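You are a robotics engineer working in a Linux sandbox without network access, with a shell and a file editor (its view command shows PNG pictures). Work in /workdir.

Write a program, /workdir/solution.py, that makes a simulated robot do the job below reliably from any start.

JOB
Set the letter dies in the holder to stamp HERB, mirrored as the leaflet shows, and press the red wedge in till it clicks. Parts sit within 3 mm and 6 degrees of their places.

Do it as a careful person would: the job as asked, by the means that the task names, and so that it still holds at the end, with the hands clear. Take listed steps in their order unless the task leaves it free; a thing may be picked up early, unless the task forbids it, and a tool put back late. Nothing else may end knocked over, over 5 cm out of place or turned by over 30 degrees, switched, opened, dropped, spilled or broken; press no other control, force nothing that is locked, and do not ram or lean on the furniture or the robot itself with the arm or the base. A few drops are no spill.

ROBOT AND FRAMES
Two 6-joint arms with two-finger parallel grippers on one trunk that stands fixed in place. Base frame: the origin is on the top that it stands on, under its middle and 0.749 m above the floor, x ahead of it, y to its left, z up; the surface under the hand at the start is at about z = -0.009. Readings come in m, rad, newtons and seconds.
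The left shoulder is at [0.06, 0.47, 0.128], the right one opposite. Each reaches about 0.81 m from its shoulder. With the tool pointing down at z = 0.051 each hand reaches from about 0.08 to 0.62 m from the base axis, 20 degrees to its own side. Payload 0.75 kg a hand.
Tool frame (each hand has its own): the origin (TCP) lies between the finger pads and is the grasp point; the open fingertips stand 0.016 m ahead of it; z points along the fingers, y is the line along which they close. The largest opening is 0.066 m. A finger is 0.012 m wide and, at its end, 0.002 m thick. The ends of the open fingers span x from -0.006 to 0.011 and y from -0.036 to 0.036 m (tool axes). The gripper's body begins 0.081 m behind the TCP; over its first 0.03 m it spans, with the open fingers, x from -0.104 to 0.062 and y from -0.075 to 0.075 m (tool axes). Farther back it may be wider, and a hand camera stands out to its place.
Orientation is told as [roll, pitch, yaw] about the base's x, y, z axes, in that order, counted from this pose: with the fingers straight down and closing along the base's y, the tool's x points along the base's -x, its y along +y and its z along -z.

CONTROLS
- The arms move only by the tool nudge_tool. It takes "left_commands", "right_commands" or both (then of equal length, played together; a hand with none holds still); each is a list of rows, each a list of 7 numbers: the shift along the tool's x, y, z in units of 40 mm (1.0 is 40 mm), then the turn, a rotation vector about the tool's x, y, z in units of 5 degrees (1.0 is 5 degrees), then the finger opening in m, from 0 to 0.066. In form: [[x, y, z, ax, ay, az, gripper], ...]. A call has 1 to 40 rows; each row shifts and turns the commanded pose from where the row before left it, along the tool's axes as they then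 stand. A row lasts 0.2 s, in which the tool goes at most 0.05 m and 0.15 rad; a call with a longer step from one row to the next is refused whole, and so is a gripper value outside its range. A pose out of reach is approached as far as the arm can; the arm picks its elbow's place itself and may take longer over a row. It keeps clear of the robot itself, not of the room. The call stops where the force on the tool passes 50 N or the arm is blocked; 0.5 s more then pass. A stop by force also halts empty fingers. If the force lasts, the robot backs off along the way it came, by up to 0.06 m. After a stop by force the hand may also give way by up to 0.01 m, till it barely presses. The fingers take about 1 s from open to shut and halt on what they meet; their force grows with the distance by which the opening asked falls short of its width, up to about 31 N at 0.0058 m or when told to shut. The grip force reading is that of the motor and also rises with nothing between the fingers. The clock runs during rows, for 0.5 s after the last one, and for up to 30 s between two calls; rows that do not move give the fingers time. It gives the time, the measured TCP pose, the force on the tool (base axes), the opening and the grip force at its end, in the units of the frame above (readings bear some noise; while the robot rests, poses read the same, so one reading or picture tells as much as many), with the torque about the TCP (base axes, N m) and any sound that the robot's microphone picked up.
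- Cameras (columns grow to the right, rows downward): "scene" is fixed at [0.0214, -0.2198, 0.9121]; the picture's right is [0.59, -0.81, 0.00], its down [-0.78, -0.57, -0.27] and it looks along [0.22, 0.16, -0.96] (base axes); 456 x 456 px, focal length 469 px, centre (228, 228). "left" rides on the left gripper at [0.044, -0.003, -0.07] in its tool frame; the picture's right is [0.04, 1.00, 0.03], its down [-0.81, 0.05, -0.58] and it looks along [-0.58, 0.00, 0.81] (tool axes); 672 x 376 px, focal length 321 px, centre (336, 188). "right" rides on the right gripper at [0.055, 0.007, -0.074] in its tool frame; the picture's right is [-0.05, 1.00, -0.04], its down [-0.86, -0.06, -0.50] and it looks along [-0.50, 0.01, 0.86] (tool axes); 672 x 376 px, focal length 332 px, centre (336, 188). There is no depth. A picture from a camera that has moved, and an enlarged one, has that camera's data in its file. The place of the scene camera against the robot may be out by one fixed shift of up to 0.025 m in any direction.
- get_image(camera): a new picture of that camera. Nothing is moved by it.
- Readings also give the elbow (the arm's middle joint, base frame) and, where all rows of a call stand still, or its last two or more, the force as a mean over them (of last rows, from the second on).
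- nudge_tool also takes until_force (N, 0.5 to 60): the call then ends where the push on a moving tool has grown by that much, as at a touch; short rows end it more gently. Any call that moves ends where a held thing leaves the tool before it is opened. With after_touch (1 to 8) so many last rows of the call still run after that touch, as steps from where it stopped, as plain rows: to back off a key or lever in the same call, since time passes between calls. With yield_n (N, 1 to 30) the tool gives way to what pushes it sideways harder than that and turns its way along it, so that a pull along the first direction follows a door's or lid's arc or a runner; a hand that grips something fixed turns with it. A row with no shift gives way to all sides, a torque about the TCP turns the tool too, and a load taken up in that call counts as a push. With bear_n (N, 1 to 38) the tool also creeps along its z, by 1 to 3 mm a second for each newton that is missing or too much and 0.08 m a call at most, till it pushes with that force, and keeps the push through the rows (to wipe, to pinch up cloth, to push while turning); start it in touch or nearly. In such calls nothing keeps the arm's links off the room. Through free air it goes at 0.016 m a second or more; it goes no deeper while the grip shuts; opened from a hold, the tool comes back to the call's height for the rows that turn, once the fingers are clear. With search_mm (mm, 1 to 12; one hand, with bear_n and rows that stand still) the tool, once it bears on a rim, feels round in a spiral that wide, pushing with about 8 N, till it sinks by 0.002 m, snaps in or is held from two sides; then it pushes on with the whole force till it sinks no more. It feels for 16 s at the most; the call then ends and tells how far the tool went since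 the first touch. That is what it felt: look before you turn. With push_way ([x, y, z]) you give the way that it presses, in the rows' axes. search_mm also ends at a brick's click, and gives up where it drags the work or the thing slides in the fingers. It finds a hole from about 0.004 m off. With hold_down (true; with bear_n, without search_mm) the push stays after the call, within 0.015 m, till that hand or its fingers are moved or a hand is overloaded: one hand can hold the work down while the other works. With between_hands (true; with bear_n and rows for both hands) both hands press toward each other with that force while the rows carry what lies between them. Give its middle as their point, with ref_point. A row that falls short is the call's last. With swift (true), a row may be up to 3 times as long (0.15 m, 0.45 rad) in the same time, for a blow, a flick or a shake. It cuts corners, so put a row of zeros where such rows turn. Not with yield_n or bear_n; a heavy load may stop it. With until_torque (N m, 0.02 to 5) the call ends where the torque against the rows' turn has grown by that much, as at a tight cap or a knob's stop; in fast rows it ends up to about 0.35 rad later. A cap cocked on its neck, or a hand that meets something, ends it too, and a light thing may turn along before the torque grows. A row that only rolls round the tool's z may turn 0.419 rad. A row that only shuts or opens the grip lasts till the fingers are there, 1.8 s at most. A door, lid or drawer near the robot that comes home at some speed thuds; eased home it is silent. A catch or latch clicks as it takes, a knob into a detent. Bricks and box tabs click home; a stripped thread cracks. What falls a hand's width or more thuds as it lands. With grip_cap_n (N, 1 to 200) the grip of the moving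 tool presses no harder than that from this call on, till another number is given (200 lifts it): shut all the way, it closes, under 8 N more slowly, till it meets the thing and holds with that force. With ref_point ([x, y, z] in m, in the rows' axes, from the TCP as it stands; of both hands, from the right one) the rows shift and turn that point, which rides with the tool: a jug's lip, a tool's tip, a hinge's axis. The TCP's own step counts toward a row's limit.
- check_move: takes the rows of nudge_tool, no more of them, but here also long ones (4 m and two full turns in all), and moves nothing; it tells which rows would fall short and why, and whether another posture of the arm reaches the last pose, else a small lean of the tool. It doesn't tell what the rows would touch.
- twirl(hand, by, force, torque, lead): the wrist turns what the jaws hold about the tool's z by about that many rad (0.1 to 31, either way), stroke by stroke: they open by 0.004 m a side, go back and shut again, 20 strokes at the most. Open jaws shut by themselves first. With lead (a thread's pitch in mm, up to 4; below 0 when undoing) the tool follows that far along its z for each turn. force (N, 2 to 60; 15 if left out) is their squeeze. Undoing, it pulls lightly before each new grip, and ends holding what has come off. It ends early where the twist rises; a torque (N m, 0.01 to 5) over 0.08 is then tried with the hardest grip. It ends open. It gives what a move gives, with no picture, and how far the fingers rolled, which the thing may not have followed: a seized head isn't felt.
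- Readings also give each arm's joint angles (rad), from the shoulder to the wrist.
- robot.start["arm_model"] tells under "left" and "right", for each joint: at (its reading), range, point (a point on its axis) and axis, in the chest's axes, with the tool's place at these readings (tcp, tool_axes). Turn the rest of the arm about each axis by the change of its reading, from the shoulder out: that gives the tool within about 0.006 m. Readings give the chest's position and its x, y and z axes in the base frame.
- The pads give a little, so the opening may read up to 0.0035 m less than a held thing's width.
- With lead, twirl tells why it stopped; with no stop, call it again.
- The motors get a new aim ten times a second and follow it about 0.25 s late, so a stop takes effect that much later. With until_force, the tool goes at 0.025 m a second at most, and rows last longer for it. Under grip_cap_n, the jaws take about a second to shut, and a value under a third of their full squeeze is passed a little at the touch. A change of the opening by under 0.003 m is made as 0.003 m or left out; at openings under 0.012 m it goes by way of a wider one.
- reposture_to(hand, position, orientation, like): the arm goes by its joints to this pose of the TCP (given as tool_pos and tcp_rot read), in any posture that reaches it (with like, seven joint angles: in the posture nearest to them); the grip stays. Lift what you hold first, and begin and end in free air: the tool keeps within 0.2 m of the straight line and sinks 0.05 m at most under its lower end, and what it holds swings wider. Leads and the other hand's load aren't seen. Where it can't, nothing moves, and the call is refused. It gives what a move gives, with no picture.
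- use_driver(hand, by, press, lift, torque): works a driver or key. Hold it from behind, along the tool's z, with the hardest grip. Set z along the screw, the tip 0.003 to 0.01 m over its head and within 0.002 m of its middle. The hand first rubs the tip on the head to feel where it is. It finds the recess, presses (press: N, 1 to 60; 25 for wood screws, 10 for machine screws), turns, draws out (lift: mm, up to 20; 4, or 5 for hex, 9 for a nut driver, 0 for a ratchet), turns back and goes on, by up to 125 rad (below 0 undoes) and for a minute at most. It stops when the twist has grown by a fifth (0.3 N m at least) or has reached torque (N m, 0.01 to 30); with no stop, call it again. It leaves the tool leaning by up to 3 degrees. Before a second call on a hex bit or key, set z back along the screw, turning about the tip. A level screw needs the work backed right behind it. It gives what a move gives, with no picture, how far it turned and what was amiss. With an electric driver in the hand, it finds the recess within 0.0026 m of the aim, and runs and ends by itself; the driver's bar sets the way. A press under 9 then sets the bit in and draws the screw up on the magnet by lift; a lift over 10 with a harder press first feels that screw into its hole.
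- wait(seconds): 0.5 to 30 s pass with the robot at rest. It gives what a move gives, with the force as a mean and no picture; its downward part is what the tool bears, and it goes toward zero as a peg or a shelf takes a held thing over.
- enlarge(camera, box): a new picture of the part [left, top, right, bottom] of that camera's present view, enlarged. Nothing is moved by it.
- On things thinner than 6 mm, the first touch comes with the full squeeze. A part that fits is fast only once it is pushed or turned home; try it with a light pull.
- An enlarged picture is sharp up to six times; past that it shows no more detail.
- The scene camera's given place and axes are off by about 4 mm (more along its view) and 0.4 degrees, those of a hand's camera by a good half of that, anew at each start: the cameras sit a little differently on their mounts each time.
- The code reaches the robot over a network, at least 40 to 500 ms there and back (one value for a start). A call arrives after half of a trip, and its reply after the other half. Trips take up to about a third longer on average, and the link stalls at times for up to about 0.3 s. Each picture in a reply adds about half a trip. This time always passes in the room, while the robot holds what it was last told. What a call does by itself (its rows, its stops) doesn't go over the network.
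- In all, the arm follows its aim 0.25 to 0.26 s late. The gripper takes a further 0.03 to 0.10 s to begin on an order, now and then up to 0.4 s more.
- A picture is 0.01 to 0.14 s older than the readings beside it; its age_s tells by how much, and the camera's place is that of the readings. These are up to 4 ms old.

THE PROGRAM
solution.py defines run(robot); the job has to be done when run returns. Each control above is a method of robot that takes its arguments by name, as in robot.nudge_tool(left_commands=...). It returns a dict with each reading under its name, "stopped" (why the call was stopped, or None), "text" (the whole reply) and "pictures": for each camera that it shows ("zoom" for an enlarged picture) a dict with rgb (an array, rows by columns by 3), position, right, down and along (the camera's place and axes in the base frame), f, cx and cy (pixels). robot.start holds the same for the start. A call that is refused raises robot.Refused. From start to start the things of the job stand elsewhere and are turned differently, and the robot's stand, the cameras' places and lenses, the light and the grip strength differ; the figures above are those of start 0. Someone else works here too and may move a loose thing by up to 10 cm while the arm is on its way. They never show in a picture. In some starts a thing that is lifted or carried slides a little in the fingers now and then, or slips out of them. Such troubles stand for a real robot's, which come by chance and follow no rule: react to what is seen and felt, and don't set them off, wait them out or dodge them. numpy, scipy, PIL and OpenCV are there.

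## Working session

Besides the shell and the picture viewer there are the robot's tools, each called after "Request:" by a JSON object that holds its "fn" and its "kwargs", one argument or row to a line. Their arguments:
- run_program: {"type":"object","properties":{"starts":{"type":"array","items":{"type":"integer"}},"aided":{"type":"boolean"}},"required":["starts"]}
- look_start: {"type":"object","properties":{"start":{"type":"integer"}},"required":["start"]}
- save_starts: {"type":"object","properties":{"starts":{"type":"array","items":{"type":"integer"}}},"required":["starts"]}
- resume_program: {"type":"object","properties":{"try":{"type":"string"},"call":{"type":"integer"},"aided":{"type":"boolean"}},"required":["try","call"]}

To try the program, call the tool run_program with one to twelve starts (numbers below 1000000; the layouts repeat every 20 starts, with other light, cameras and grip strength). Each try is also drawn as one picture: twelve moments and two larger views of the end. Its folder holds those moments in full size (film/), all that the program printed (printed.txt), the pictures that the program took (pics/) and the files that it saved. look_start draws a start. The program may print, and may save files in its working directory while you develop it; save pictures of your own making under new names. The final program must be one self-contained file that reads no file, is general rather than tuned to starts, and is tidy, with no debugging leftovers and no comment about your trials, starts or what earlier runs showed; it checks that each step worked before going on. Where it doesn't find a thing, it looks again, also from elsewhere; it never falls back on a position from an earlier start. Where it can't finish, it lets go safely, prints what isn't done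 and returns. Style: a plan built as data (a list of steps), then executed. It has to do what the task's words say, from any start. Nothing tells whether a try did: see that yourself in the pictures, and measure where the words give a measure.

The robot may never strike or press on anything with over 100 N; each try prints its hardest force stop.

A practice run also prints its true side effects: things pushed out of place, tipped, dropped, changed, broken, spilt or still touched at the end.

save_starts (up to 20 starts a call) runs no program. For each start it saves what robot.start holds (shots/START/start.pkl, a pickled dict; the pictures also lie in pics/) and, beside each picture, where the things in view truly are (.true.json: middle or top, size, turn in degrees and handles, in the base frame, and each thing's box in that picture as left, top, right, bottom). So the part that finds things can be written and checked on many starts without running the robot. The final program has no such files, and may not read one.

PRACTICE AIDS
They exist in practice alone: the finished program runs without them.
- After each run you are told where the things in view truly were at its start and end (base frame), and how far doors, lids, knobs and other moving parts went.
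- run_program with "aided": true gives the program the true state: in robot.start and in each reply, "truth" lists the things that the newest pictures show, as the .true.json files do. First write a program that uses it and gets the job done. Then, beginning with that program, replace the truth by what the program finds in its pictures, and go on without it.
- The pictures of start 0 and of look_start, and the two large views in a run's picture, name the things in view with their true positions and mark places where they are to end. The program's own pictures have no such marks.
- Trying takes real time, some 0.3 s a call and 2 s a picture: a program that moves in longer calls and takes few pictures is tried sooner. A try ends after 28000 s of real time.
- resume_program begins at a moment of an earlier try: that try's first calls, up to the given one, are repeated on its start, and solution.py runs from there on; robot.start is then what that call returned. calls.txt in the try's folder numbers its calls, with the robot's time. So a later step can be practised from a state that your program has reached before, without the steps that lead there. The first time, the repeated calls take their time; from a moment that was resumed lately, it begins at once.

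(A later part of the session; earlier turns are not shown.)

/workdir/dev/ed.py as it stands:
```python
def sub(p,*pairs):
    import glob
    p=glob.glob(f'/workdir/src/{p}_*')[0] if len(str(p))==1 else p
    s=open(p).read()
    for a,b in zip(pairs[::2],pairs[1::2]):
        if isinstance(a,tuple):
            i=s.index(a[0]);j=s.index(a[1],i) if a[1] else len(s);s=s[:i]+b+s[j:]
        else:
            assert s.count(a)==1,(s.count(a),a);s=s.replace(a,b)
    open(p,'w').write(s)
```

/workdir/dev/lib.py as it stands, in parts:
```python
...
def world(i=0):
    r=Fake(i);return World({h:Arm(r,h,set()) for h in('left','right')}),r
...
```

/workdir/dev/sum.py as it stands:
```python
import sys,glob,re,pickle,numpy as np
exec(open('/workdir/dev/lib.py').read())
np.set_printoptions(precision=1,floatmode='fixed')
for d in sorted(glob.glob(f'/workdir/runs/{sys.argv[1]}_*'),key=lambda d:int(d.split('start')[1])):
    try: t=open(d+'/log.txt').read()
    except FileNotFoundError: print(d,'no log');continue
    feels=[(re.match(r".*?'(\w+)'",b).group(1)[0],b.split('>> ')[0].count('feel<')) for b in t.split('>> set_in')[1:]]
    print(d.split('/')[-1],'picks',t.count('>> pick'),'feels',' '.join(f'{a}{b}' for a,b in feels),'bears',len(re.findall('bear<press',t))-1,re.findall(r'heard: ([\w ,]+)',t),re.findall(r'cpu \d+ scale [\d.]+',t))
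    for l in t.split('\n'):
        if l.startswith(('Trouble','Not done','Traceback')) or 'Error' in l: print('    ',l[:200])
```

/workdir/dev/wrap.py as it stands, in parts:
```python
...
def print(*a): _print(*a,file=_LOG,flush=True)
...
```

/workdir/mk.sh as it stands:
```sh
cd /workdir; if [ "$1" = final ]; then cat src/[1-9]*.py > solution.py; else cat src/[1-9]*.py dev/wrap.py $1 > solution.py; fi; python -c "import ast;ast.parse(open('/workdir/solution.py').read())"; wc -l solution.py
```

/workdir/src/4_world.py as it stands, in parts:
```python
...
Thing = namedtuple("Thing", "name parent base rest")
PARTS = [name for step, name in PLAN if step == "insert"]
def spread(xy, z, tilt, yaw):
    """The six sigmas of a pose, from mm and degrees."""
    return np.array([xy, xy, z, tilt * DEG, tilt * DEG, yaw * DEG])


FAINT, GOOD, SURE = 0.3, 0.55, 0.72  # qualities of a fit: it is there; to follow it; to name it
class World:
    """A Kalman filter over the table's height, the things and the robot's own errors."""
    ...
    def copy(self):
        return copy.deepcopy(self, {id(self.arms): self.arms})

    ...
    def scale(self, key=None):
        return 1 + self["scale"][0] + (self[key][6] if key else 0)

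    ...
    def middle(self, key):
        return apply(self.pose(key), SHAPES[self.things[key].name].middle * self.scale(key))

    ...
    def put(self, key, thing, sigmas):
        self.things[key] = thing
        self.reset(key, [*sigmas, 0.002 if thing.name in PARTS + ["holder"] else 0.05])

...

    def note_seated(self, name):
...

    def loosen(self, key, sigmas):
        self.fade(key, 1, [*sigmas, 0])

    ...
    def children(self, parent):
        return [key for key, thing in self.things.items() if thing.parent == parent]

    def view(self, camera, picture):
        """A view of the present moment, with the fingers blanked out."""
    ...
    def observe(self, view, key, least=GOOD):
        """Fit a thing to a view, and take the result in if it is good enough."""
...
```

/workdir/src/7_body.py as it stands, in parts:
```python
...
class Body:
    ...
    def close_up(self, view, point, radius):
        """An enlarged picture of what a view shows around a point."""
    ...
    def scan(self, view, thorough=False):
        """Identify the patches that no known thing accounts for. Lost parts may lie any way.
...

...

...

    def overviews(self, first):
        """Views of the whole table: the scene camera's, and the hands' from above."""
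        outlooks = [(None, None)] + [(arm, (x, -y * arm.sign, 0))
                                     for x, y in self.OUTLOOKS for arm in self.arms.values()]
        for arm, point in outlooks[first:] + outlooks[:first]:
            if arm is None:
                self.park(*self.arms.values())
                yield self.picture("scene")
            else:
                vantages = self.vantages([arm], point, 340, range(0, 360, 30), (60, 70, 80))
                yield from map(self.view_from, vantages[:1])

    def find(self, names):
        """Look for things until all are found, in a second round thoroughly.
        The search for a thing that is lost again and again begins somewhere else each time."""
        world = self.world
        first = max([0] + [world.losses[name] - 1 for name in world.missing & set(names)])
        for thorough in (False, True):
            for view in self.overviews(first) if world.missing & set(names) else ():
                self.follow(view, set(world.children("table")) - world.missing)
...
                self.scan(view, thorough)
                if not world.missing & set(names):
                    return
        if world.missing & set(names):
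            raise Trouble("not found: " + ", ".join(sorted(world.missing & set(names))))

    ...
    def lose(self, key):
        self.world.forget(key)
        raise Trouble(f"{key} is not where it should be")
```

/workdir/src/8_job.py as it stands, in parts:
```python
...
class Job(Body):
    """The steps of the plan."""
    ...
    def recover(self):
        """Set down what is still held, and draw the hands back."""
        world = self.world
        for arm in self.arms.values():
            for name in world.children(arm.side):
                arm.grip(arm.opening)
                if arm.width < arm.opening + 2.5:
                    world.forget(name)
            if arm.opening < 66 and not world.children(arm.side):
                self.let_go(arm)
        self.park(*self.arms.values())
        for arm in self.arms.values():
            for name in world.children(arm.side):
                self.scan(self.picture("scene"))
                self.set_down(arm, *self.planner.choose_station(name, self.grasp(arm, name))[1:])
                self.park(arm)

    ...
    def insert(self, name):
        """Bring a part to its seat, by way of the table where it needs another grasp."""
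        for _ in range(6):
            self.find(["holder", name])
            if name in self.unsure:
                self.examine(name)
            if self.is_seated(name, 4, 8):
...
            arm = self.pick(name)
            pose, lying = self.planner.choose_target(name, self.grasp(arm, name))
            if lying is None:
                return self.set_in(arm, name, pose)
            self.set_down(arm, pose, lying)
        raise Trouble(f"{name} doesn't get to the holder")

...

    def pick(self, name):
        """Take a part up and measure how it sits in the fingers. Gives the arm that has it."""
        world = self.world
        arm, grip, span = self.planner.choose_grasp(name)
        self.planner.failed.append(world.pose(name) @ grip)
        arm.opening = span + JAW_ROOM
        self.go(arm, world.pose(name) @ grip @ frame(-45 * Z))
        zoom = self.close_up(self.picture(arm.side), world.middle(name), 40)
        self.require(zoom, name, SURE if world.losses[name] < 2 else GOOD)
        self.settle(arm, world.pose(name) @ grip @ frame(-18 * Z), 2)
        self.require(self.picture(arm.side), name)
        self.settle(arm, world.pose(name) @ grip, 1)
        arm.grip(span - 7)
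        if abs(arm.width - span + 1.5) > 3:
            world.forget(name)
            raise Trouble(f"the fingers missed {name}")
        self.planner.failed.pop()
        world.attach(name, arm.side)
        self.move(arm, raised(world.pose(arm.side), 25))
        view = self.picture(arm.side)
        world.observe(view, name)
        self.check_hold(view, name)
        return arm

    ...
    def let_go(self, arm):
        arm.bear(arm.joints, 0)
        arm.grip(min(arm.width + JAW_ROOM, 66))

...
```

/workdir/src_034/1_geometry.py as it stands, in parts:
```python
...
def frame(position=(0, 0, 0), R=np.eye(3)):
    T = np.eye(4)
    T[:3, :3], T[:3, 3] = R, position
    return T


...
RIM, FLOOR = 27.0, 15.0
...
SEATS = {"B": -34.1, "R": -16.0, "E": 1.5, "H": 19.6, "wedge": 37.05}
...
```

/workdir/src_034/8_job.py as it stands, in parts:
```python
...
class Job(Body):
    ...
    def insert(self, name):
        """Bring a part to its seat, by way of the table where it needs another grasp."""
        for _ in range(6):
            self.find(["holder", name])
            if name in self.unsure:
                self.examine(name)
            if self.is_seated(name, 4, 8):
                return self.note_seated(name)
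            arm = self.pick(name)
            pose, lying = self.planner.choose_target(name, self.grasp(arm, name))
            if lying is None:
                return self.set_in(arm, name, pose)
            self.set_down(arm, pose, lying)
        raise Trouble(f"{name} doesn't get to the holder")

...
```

```bash
cd /workdir && cat src/1_geometry.py | sed -n 1,60p; cat src/3_arm.py src/5_space.py
```

```text
"""Set the dies B, R, E, H in the soap stamp's holder and lock them with the red wedge.

Lengths are in mm, angles in rad. Things are found by fitting their edges to the
pictures; one Kalman filter holds their poses together with the errors of the arms
and the cameras. Parts go into the holder tilted, one edge first, along a wall.
"""
import copy
import itertools
import math
from collections import Counter, namedtuple

import cv2
import numpy as np
from numpy.linalg import inv, norm
from scipy.ndimage import gaussian_filter1d
from scipy.spatial import ConvexHull, KDTree
from scipy.spatial.transform import Rotation

PLAN = [
    ("survey", None),
    ("insert", "B"),
    ("insert", "R"),
    ("insert", "E"),
    ("insert", "H"),
    ("insert", "wedge"),
    ("press", "wedge"),
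    ("inspect", None),
]


class Trouble(Exception):
    """A step did not work out."""


# ---------------------------------------------------------------- geometry

DEG = math.pi / 180
X, Y, Z = np.eye(3)
AXES = [Z, X, -X, Y, -Y, -Z]
SLANTS = AXES + [math.cos(a) * np.array([math.cos(2.4 * i), math.sin(2.4 * i), math.tan(a)])
                 for i, a in enumerate(np.arcsin(np.arange(-24.5, 25) / 25))]  # spread all round
DOWN = np.diag([-1.0, 1.0, -1.0])


def rot(vector):
    return cv2.Rodrigues(np.array(vector, float))[0]


def rotvec(R):
    axis = np.array([R[2, 1] - R[1, 2], R[0, 2] - R[2, 0], R[1, 0] - R[0, 1]]) / 2
    sine, cosine = norm(axis), (np.trace(R[:3, :3]) - 1) / 2
    if sine < 1e-9:
        return axis if cosine > 0 else cv2.Rodrigues(R[:3, :3].copy())[0].ravel()
    return axis * math.atan2(sine, cosine) / sine


def frame(position=(0, 0, 0), R=np.eye(3)):
    T = np.eye(4)
    T[:3, :3], T[:3, 3] = R, position
    return T
# ---------------------------------------------------------------- arms

class Arm:
    """Kinematics and motion of one arm, in terms of its own readings."""

    UPPER, FORE, HAND = math.hypot(300, 59.55), 300.0, 199.7
    BEND = math.atan2(59.55, 300)
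    LOWEST = np.array([-0.6, -1.2, 0.45, -2.8, 0.2, -2.98])
    HIGHEST = np.array([2.2, 1.19, 2.7, 2.8, 2.15, 2.98])
    SAG = np.array([0, 44, 38, 90, 60, 0]) / 1e6  # under the arm's weight, per mm of lever
    GIVE = np.array([0, 4.3, 4.3, 0, 0, 0]) / 1e6  # under a push, per N and mm of lever

    def __init__(self, robot, side, sounds):
        self.robot, self.side, self.sounds = robot, side, sounds
        self.sign = 1 if side == "right" else -1
        self.shoulder = np.array([60, -470 * self.sign, 128])
        self.take(robot.start)
        self.mount = inv(self.fk(self.joints)) @ camera_pose(robot.start["pictures"][side])
        self.opening = 66.0
        self.slack = np.array([4.5, 11.5, 7, 0.8, 0.5, 2.5]) / 1000  # lag by friction
        self.drift = np.zeros(6)
        # The hand begins commanded straight down; its tilt is the sag of shoulder and elbow.
        sag = np.clip(self.joints @ (0, 1, 1, 0, 1, 0) - math.pi, 0, 0.04)
        self.command = self.fk(self.joints - sag * np.array([0, 0.5, 0.5, 0, 0, 0]))

    def fk(self, q):
        waist = rot(self.sign * q[0] * Z)
        upper, fore = waist @ rot((q[1] + self.BEND) * Y), waist @ rot((q[1] + q[2]) * Y)
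        R = fore @ rot(self.sign * q[3] * Z) @ rot(q[4] * Y) @ rot(self.sign * q[5] * Z)
        return frame(self.shoulder + (self.UPPER * upper + self.FORE * fore + self.HAND * R) @ Z, R)

    def ik(self, T):
        """Joint angles for a pose or a stack of poses; the arm is straight if out of reach."""
        x, y, z = (T[..., :3, 3] - self.HAND * T[..., :3, 2] - self.shoulder).T
        heading, pitch = np.arctan2(y, x), np.arctan2(np.hypot(x, y), z)
        span = np.clip(np.sqrt(x * x + y * y + z * z), 50, self.UPPER + self.FORE - 0.01)
        share = (span ** 2 + self.UPPER ** 2 - self.FORE ** 2) / (2 * span)
        upper = pitch - np.arccos(share / self.UPPER)
        fore = pitch + np.arccos((span - share) / self.FORE)
        undo = Rotation.from_euler("zy", np.stack([-heading, -fore], -1)).as_matrix()
        M = np.moveaxis(undo @ T[..., :3, :3], (-2, -1), (0, 1))
        return np.stack([self.sign * heading, upper - self.BEND, fore - upper + self.BEND,
                         self.sign * np.arctan2(M[1, 2], M[0, 2]), np.arccos(M[2, 2].clip(-1, 1)),
                         self.sign * np.arctan2(M[2, 1], -M[2, 0])], -1)

    def room(self, joints):
        return np.minimum(joints - self.LOWEST, self.HIGHEST - joints).min(-1)

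    def take(self, reply):
        """Read the joints, refined by the finer reading of the tool's position."""
        coarse = np.delete(reply[f"{self.side}_joint angles"], 2)
        position, J = slope(lambda d: self.fk(coarse + d)[:3, 3], 6)
        miss = np.array(reply[f"{self.side}_tool_pos"]) * 1000 - position
        self.joints = coarse + J.T @ np.linalg.solve(J @ J.T + 400 ** 2 * np.eye(3), miss)
        self.width = reply[f"{self.side}_grip_width"] * 1000
        self.sounds.append(str(reply.get("heard")))
        self.reply = reply

    def send(self, poses):
        """Command the poses one after another. After a stop, the arm holds where it is."""
        units = np.repeat([40, 5 * DEG], 3)
        for first in range(0, len(poses), 40):
            chain = [self.command, *poses[first:first + 40]]
            rows = [np.r_[untwist(inv(a) @ b) / units, self.opening / 1000].tolist()
                    for a, b in zip(chain, chain[1:])]
            self.take(self.robot.nudge_tool(**{f"{self.side}_commands": rows}))
            self.command = chain[-1]
            if self.reply["stopped"]:
                self.command = self.fk(self.joints + self.lead(self.joints))
                raise Trouble(f"the {self.side} arm stopped: {self.reply['stopped']}")

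    def follow(self, path, pace=1.0):
        """Command the joints through the given angles, in rows as short as the pace asks."""
        poses, last = [], self.ik(self.command)
        for joints in path:
            step = untwist(inv(self.fk(last)) @ self.fk(joints))
            count = int(max(norm(step[:3]) / 30, norm(step[3:]) / 0.12) / pace) + 1
            poses += [self.fk(q) for q in np.linspace(last, joints, count + 1)[1:]]
            last = joints
        self.send(poses + poses[-1:])

    def lead(self, joints, way=0):
        """What to add to the command so that joints moving that way come to rest on it."""
        lever = slope(lambda d: apply(self.fk(joints + d), -100 * Z), 6)[1][2]
        return self.drift + self.SAG * lever + self.slack * np.sign(way)

    def glide(self, path, pace=1.0):
        """Take up the slack where the path begins, then move along it."""
        ways = np.diff(path, axis=0)
        self.follow([q + self.lead(q, way) for q, way in zip(path, [ways[0], *ways])], pace)

    def reconcile(self):
        """In free air, the command is no farther from the joints than sag and friction explain."""
        rest, most = self.joints + self.lead(self.joints), self.slack + 0.007
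        self.command = self.fk(self.ik(self.command).clip(rest - most, rest + most))

    def creep(self, goal, free):
        """A slow move. In free air, what it falls short by corrects the next one."""
        start, way = self.joints, np.sign(goal - self.joints)
        self.glide([start, goal], 0.2)
        if free:
            lag = self.ik(self.command) - self.joints - self.lead(self.joints)
            moved = (self.joints - start) * way > 0.0015
            surprise = lag - np.where(moved, self.slack * way, lag.clip(-self.slack, self.slack))
            surprise = surprise.clip(-0.008, 0.008)
            self.drift = (self.drift + 0.6 * surprise).clip(-0.025, 0.025)
            self.slack[:3] = (self.slack + 0.15 * surprise * way).clip(0.002, 0.02)[:3]

    def spare(self, goal, point, leeway):
        """Joint angles that put a point of the tool where the goal does, left to the wrist
        as long as the sticky waist, shoulder and elbow are within the leeway of the goal."""
        wanted = self.fk(goal)
        movers = abs(goal - self.joints) >= (leeway[0], 0, leeway[2], 0, 0, 0)

        def miss(joints):
            T = self.fk(joints)
            return np.r_[(apply(T, point) - apply(wanted, point)) * (1, 1, 0.15),
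                         8 * rotvec(T @ inv(wanted))]

        for _ in range(2):
            joints = np.where(movers, goal, self.joints)
            error, J = slope(lambda d: miss(joints + d), 6)
            joints[movers] -= np.linalg.pinv(J[:, movers]) @ error
            movers[1] = abs(joints[1] - self.joints[1]) >= leeway[1]
        return joints

    def bear(self, joints, force):
        """Push straight down with the fingertips from a posture in which they touch."""
        lever = slope(lambda d: apply(self.fk(joints + d), TIP), 6)[1][2]
        self.follow([joints + self.lead(joints) - self.GIVE * lever * force], 0.1)

    def grip(self, opening):
        self.opening = opening
        self.send([self.command] * 4)


# ---------------------------------------------------------------- free space

Edge = namedtuple("Edge", "length heading distance")  # of a line on the table, seen from the base


def lattice(*axes):
    return np.array(list(itertools.product(*axes)), float)


def gripper_points(opening):
    """Points on the fingers, the gripper's body, its camera and the wrist, in the tool frame."""
    roots = [side * (opening / 2 + y) for side in (1, -1) for y in (0, 14, 28)]
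    return np.vstack([
        *[finger_corners(opening, side, back)
          for side in (1, -1) for back in (0, 7, 11, 20, 31, 43, 55)],
        lattice((-28, 0, 28), roots, (-52, -65)),
        lattice((-28, -6, 16, 38), np.linspace(-75, 75, 9), (-80,)),
        lattice((-28, 38), (-75, -50, 50, 75), (-100, -118)),
        lattice((-105, -80, -55), (-25, 0, 25), (-95,)),
        lattice((-105,), (-25, 0, 25), (-118, -140)),
        lattice((48, 72), (-20, 0, 20), (-73, -97, -118)),
        lattice((-35, 35), (-35, 35), (-170, -230))])


def box_distance(points, low, high):
    beyond = np.maximum(low - points, points - high)
    return norm(np.maximum(beyond, 0), axis=-1) + np.minimum(beyond.max(-1), 0)


class Space:
    """What the hands have to stay clear of."""

    POSTS = [((0, 0), 55, 110), ((-20, 0), 45, 900), ((60, 470), 115, 20), ((60, -470), 115, 20),
             ((60, 470), 80, 200), ((60, -470), 80, 200)]  # the robot's stand: axis, radius, top

    def __init__(self, world, views):
        self.world, self.first_views = world, views
        self.leaflet = max(map(self.paper_edge, views))
        self.clutter = np.zeros((0, 3))

    def paper_edge(self, view):
        """The longest line in a view at which, going ahead, the green table gives way to paper."""
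        distances, edges = np.arange(332, 628, 4), [Edge(80, 0, 1000)]
        grid = lattice(distances, range(-500, 500, 4), [self.world.table()]).reshape(-1, 250, 3)
        for heading in np.arange(-25, 26) * DEG:
            pixels = view.project(inv(self.world.camera(view)) @ frame(R=rot(heading * Z)), grid)
            redness, bright = (np.where(view.shows(pixels), sample(image, pixels), np.nan)
                               for image in (view.redness, view.rgb[..., 0]))
            steps = redness[:-4] < np.minimum(redness[4:] - 0.04, -0.02)
            steps &= bright[4:] > 1.2 * bright[:-4]
            lengths = gaussian_filter1d(4.0 * steps.sum(1), 1)
            edges.append(Edge(lengths.max(), heading, distances[lengths.argmax() + 2]))
        return max(edges)

    def blank_arms(self, view):
        eye, cube = inv(self.world.camera(view)), lattice(*[(-1, 1)] * 3)
        for arm in self.world.arms.values():
            tool, elbow = self.world.pose(arm.side), np.array(arm.reply[f"{arm.side}_elbow"]) * 1000
            view.cover(eye @ tool, gripper_points(66))
            for end in (arm.shoulder, apply(tool, -arm.HAND * Z)):
                view.cover(eye, np.r_[elbow + 45 * cube, end + 35 * cube])

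    def chart(self, scene):
        """Find the leaflet's front edge, and the places where the table isn't bare."""
        self.leaflet = max(map(self.paper_edge, [scene, *self.first_views]))
        grid = lattice(range(0, 760, 4), range(-500, 500, 4), [self.world.table()])
        pixels = scene.project(inv(self.world.camera(scene)), grid).reshape(-1, 250, 2)
        self.clutter = grid[sample(abs(scene.maps[0][PLAIN]), pixels).ravel() > 0.72]

    def before_leaflet(self, points):
        ahead = points @ rot(self.leaflet.heading * Z)[:, 0]
        return self.leaflet.distance - ahead + 0.25 * (points[..., 2] - self.world.table())

    def distance(self, points, ignore=()):
        """How far points are from the leaflet, the robot's stand and the things."""
        world, least = self.world, self.before_leaflet(points) - 6
        for axis, radius, top in self.POSTS:
            aside = norm(points[..., :2] - axis, axis=-1) - radius
            least = np.minimum(least, np.maximum(aside, points[..., 2] - top))
        low = points[..., 2] < world.table() + 70
        for key in set(world.things) - set(ignore):
            scale = world.scale(key)
            local = apply(inv(world.pose(key)), points[low])
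            gaps = [box_distance(local, *box * scale) for box in SHAPES[key].boxes]
            least[low] = np.min([least[low], *gaps], axis=0)
        return least

    def clearance(self, poses, opening, ignore=()):
        """For tool poses, the hand's least gap to anything, less a margin that grows upward."""
        local = gripper_points(opening)
        points = apply_each(poses, local)
        gaps = np.minimum(self.distance(points, ignore), points[..., 2] - self.world.table())
        return (gaps - 0.05 * norm(local - TIP, axis=1)).min(1)

    def explain_clutter(self, view):
        """Drop the clutter that is only a known thing, as this view saw it."""
        eye, world = self.world.camera(view)[:3, 3], self.world
        for key in world.things:
            M = scaled(inv(world.pose(key)), 1 / world.scale())
            points = apply(M, self.clutter / world.scale())
            hidden = SHAPES[key].hides(apply(M, eye / world.scale()), points, 22)
            self.clutter = self.clutter[~hidden]

    def crowding(self, points, radius):
        tree = KDTree(self.clutter[:, :2])
        return tree.query_ball_point(points[..., :2], radius, return_length=True)

    def over_clutter(self, poses):
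        """Whether the hand's body comes down near something unknown."""
        local = gripper_points(0)
        points = apply_each(poses, local[local[:, 2] < -60])
        low = points[..., 2] < self.world.table() + 55
        low[low] = self.crowding(points[low], 25) > 20
        return low.any(1)

    def bare_spots(self, name):
        """A few roomy places on the table, spread out between the arms."""
        spots = lattice(range(120, 420, 15), range(-300, 301, 15), [self.world.table() + 12])
        room = self.distance(spots, [name])
        worth = np.minimum(room, 55) - 0.3 * self.crowding(spots, 45) - 0.02 * abs(spots[:, 1])
        worth[room < 35] -= 100
        chosen = []
        for spot in spots[np.argsort(-worth)] * (1, 1, 0):
            if all(norm(spot - other) > 60 for other in chosen):
                chosen.append(spot)
        return chosen[:10]
```

```bash
cd /workdir && python - <<'EOF'
exec(open('/workdir/dev/ed.py').read())
sub(8,('    def note_seated(self, name):','    def pick('),'',
 'return self.note_seated(name)','return self.world.note_seated(name)',
 '''        self.let_go(arm)
        self.note_seated(name)''','''        self.let_go(arm)
        world.note_seated(name)''',
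 '''click")
        self.note_seated(name)''','''click")
        world.note_seated(name)''')
sub(4,'    def loosen(self, key, sigmas):','''    def note_seated(self, name):
        """From now on the part sits in its seat, and moves with the holder."""
        thing = Thing(name, "holder", frame(SEATS[name] * self.scale() * X), frame(FLOOR * Z))
        self.put(name, thing, spread(1, 1.5 if name == "wedge" else 0.1, 0.2, 1.5))
        self.missing.discard(name)

    def loosen(self, key, sigmas):''')
sub(7,'    def overviews(self, first):','''    def scan_seats(self, view):
        """Take up the lost parts that the view shows in their seats after all."""
        def seated(world, name):
            world.note_seated(name)
            return world.track(zoom, name, spread(1.5, 0, 0, 1))

        lost = self.world.missing & set(self.world.losses)
        if lost and "holder" not in self.world.missing:
            zoom = self.close_up(view, self.world.middle("holder"), 70)
            self.world.observe(zoom, "holder")
            for name in sorted(lost):
                fit = seated(self.world.copy(), name)
                if fit.samples > 40 and fit.quality > SURE:
                    seated(self.world, name)

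    def overviews(self, first):''',
'''                self.scan(view, thorough)
''','''                self.scan_seats(view)
                self.scan(view, thorough)
''')
EOF
cat > dev/x_lose.py <<'EOF'
# forced false losses of seated parts
_lk=Job.look_at_holder;_left=set(PARTS)
def look_at_holder(s,arm):
    v=_lk(s,arm);w=s.world
    seated=w.children('holder')
    if not w.children(arm.side):
        for n in PARTS:
            if n in seated and n in _left and (n=='wedge' or PARTS[PARTS.index(n)+1] in seated):
                _left.discard(n);print('FORCED LOSS',n);s.lose(n)
    return v
Job.look_at_holder=look_at_holder
_tr=World.track
def track(w,view,key,*a,**k):
    f=_tr(w,view,key,*a,**k)
    if w is not _S['job'].world: print('  SEAT?',_S['n'],view.camera,key,'%.2f'%f.quality,f.samples)
    return f
World.track=track
EOF
sh mk.sh dev/x_lose.py
```

```text
1715 solution.py
```

Request:
{"fn": "run_program", "kwargs": {
  "starts": [50014,104679,11020,127881],
  "aided": true
}}

```text
start 50014: the program ran to its end; ended at 1013 s after 531 calls; force stops 0; side effects: none; picture: runs/035_start50014/film.png
truly, at the start (base frame, m): letter b die middle [0.091, -0.062, 0.01], turned 1.0 degrees; letter r die middle [0.304, -0.213, 0.01], turned -147.0 degrees; letter e die middle [0.143, 0.157, 0.01], turned 112.0 degrees; letter h die middle [0.17, 0.038, 0.01], turned 172.0 degrees; locking wedge middle [0.358, -0.285, 0.004], turned 44.0 degrees; die holder middle [0.279, -0.074, 0.01], turned -58.0 degrees; leaflet middle [0.525, -0.065, 0.137], turned -95.0 degrees; letter s die middle [0.276, 0.216, 0.011], turned 143.0 degrees; letter a die middle [0.167, 0.228, 0.012], turned -76.0 degrees; letter l die middle [0.198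, -0.191, 0.011], turned -142.0 degrees; herb soap bar middle [0.469, 0.31, 0.014], turned -106.0 degrees
truly, at the end (base frame, m): letter b die middle [0.261, -0.046, 0.025], turned -58.0 degrees; letter r die middle [0.27, -0.06, 0.025], turned -58.0 degrees; letter e die middle [0.279, -0.074, 0.025], turned -58.0 degrees; letter h die middle [0.288, -0.089, 0.025], turned 122.0 degrees; locking wedge middle [0.298, -0.103, 0.023], turned -57.0 degrees; herb soap bar middle [0.469, 0.31, 0.014], turned -106.0 degrees; letter s die middle [0.276, 0.216, 0.011], turned 143.0 degrees; letter a die middle [0.167, 0.228, 0.012], turned -76.0 degrees; letter l die middle [0.198, -0.191, 0.011], turned -142.0 degrees; die holder middle [0.279, -0.074, 0.01], turned -58.0 degrees

start 104679: the program ran to its end; ended at 563 s after 305 calls; force stops 0; side effects: none; picture: runs/035_start104679/film.png
truly, at the start (base frame, m): letter b die middle [0.41, 0.102, 0.01], turned -136.0 degrees; letter r die middle [0.41, -0.043, 0.01], turned -46.0 degrees; letter e die middle [0.235, 0.124, 0.01], turned 77.0 degrees; letter h die middle [0.163, -0.082, 0.01], turned -164.0 degrees; locking wedge middle [0.386, -0.013, 0.004], turned -127.0 degrees; die holder middle [0.281, -0.047, 0.01], turned -84.0 degrees; letter a die middle [0.25, 0.175, 0.011], turned -148.0 degrees; letter l die middle [0.223, -0.187, 0.011], turned -50.0 degrees; letter s die middle [0.402, 0.196, 0.011], turned 128.0 degrees; leaflet middle [0.596, -0.032, 0.141], turned -102.0 degrees; herb soap bar middle [0.545, 0.295, 0.014], turned -98.0 degrees
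truly, at the end (base frame, m): letter b die middle [0.277, -0.014, 0.024], turned -84.0 degrees; letter r die middle [0.279, -0.03, 0.024], turned -84.0 degrees; letter e die middle [0.28, -0.046, 0.024], turned -84.0 degrees; letter h die middle [0.282, -0.063, 0.024], turned 96.0 degrees; locking wedge middle [0.283, -0.08, 0.023], turned -84.0 degrees; letter l die middle [0.223, -0.187, 0.011], turned -50.0 degrees; letter a die middle [0.25, 0.175, 0.011], turned -148.0 degrees; letter s die middle [0.402, 0.196, 0.011], turned 128.0 degrees; herb soap bar middle [0.545, 0.295, 0.014], turned -98.0 degrees

start 11020: the program ran to its end; ended at 591 s after 283 calls; force stops 0; side effects: none; picture: runs/035_start11020/film.png
truly, at the start (base frame, m): letter b die middle [0.391, -0.002, 0.004], turned 110.0 degrees; letter r die middle [0.343, -0.083, 0.004], turned -47.0 degrees; letter e die middle [0.17, -0.24, 0.004], turned 66.0 degrees; letter h die middle [0.282, 0.045, 0.004], turned 161.0 degrees; locking wedge middle [0.365, -0.189, -0.002], turned -29.0 degrees; letter s die middle [0.374, 0.114, 0.006], turned 35.0 degrees; letter a die middle [0.24, 0.08, 0.005], turned -71.0 degrees; die holder middle [0.272, -0.072, 0.004], turned -89.0 degrees; herb soap bar middle [0.468, 0.234, 0.008], turned -91.0 degrees; leaflet middle [0.583, -0.142, 0.13], turned -97.0 degrees
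truly, at the end (base frame, m): letter b die middle [0.271, -0.039, 0.018], turned -89.0 degrees; letter r die middle [0.272, -0.056, 0.018], turned -89.0 degrees; letter e die middle [0.272, -0.072, 0.018], turned -89.0 degrees; letter h die middle [0.272, -0.089, 0.018], turned -89.0 degrees; locking wedge middle [0.273, -0.106, 0.017], turned -89.0 degrees; letter l die middle [0.278, -0.303, 0.005], turned -108.0 degrees; herb soap bar middle [0.468, 0.234, 0.008], turned -91.0 degrees; letter s die middle [0.374, 0.114, 0.006], turned 35.0 degrees

start 127881: the program ran to its end; ended at 521 s after 296 calls; force stops 0; side effects: none; picture: runs/035_start127881/film.png
truly, at the start (base frame, m): letter b die middle [0.282, 0.154, 0.006], turned -93.0 degrees; letter r die middle [0.459, -0.047, 0.006], turned 162.0 degrees; letter e die middle [0.379, -0.171, 0.006], turned -81.0 degrees; letter h die middle [0.168, 0.001, 0.006], turned -169.0 degrees; locking wedge middle [0.414, 0.084, -0.001], turned -132.0 degrees; letter a die middle [0.339, 0.191, 0.007], turned -56.0 degrees; letter l die middle [0.311, -0.249, 0.006], turned -108.0 degrees; die holder middle [0.332, -0.02, 0.005], turned -105.0 degrees; letter s die middle [0.373, 0.256, 0.006], turned 117.0 degrees; herb soap bar middle [0.454, 0.298, 0.01], turned -106.0 degrees; leaflet middle [0.639, -0.077, 0.128], turned -90.0 degrees
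truly, at the end (base frame, m): letter b die middle [0.341, 0.014, 0.021], turned -105.0 degrees; letter r die middle [0.337, -0.003, 0.021], turned -105.0 degrees; letter e die middle [0.332, -0.019, 0.021], turned -104.0 degrees; letter h die middle [0.328, -0.036, 0.021], turned -104.0 degrees; locking wedge middle [0.324, -0.054, 0.019], turned 75.0 degrees; letter l die middle [0.311, -0.249, 0.006], turned -108.0 degrees; herb soap bar middle [0.454, 0.298, 0.01], turned -106.0 degrees; letter a die middle [0.339, 0.191, 0.007], turned -56.0 degrees
```

```bash
cd /workdir && python dev/sum.py 035; for d in runs/035_*; do echo == $d; grep -E "FORCED|SEAT\?|^Trouble" $d/log.txt | cut -c1-90 | tr '\n' '|'; echo; done
```

```text
035_start11020 picks 8 feels B8 R6 E7 H6 w5 bears 2 ['snap'] ['cpu 49 scale 0.941']
     Trouble: B is not where it should be
     Trouble: E is not where it should be
     Trouble: R is not where it should be
     Trouble: E is not where it should be
     Trouble: the right hand is held up
     Trouble: the right arm stopped: stopped in row 39 (right hand): the held thing left the tool; the commanded pose is now the measured one
     Trouble: H is not where it should be
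     Trouble: wedge is not where it should be
035_start50014 picks 11 feels B0 B6 R6 E6 H6 w5 bears 51 ['snap'] ['cpu 72 scale 0.949']
     Trouble: the right arm stopped: stopped in row 6 (right hand): the held thing left the tool; the commanded pose is now the measured one
     Trouble: R is not where it should be
     Trouble: B is not where it should be
     Trouble: R is not where it should be
     Trouble: E is not where it should be
     Trouble: H is not where it should be
     Trouble: wedge is not where it should be
     Trouble: the wedge didn't click
     Trouble: the wedge didn't click
     Trouble: the wedge didn't click
     Trouble: the wedge didn't click
     Trouble: the wedge didn't click
     Trouble: the right hand is held up
     Trouble: the right hand is held up
     Trouble: the right hand is held up
035_start104679 picks 9 feels B0 B8 R6 E6 H6 w5 bears 2 ['snap'] ['cpu 52 scale 0.922']
     Trouble: the left arm stopped: stopped in row 7 (left hand): the held thing left the tool; the commanded pose is now the measured one
     Trouble: B is not where it should be
     Trouble: R is not where it should be
     Trouble: E is not where it should be
     Trouble: H is not where it should be
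     Trouble: wedge is not where it should be
035_start127881 picks 7 feels B6 R7 E6 H6 w5 w5 bears 6 ['snap'] ['cpu 50 scale 0.980']
     Trouble: B is not where it should be
     Trouble: B is not where it should be
     Trouble: R is not where it should be
     Trouble: E is not where it should be
     Trouble: H is not where it should be
     Trouble: wedge is not where it should be
== runs/035_start104679
Trouble: the left arm stopped: stopped in row 7 (left hand): the held thing left the tool;|  SEAT? 40 scene B -0.35 146|FORCED LOSS B|Trouble: B is not where it should be|  SEAT? 156 right B 0.83 114|FORCED LOSS R|Trouble: R is not where it should be|  SEAT? 189 scene R 0.91 145|FORCED LOSS E|Trouble: E is not where it should be|  SEAT? 224 scene E 0.92 150|FORCED LOSS H|Trouble: H is not where it should be|  SEAT? 280 scene H 0.92 164|FORCED LOSS wedge|Trouble: wedge is not where it should be|  SEAT? 285 scene wedge 0.75 77|
== runs/035_start11020
FORCED LOSS B|Trouble: B is not where it should be|  SEAT? 84 scene B 0.92 114|Trouble: E is not where it should be|  SEAT? 92 scene E -0.45 157|FORCED LOSS R|Trouble: R is not where it should be|  SEAT? 126 scene R 0.92 118|FORCED LOSS E|Trouble: E is not where it should be|  SEAT? 163 right E 0.87 123|Trouble: the right hand is held up|Trouble: the right arm stopped: stopped in row 39 (right hand): the held thing left the to|  SEAT? 199 scene wedge 0.27 91|FORCED LOSS H|Trouble: H is not where it should be|  SEAT? 260 scene H 0.94 150|FORCED LOSS wedge|Trouble: wedge is not where it should be|  SEAT? 268 right wedge 0.84 92|
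== runs/035_start127881
Trouble: B is not where it should be|  SEAT? 60 scene B 0.88 125|FORCED LOSS B|Trouble: B is not where it should be|  SEAT? 95 right B 0.86 118|FORCED LOSS R|Trouble: R is not where it should be|  SEAT? 131 scene R 0.88 121|FORCED LOSS E|Trouble: E is not where it should be|  SEAT? 165 scene E 0.89 128|FORCED LOSS H|Trouble: H is not where it should be|  SEAT? 222 scene H 0.91 139|FORCED LOSS wedge|Trouble: wedge is not where it should be|  SEAT? 229 scene wedge 0.05 67|  SEAT? 232 right wedge 0.41 93|  SEAT? 236 left wedge -0.11 49|
== runs/035_start50014
Trouble: the right arm stopped: stopped in row 6 (right hand): the held thing left the too|  SEAT? 39 scene B -0.57 148|Trouble: R is not where it should be|  SEAT? 125 scene R -0.56 151|FORCED LOSS B|Trouble: B is not where it should be|  SEAT? 167 right B 0.91 106|FORCED LOSS R|Trouble: R is not where it should be|  SEAT? 225 right R 0.91 109|FORCED LOSS E|Trouble: E is not where it should be|  SEAT? 261 scene E 0.91 139|FORCED LOSS H|Trouble: H is not where it should be|  SEAT? 320 scene H 0.94 163|FORCED LOSS wedge|Trouble: wedge is not where it should be|  SEAT? 325 scene wedge 0.91 93|Trouble: the wedge didn't click|Trouble: the wedge didn't click|Trouble: the wedge didn't click|Trouble: the wedge didn't click|Trouble: the wedge didn't click|Trouble: the right hand is held up|Trouble: the right hand is held up|Trouble: the right hand is held up|
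```

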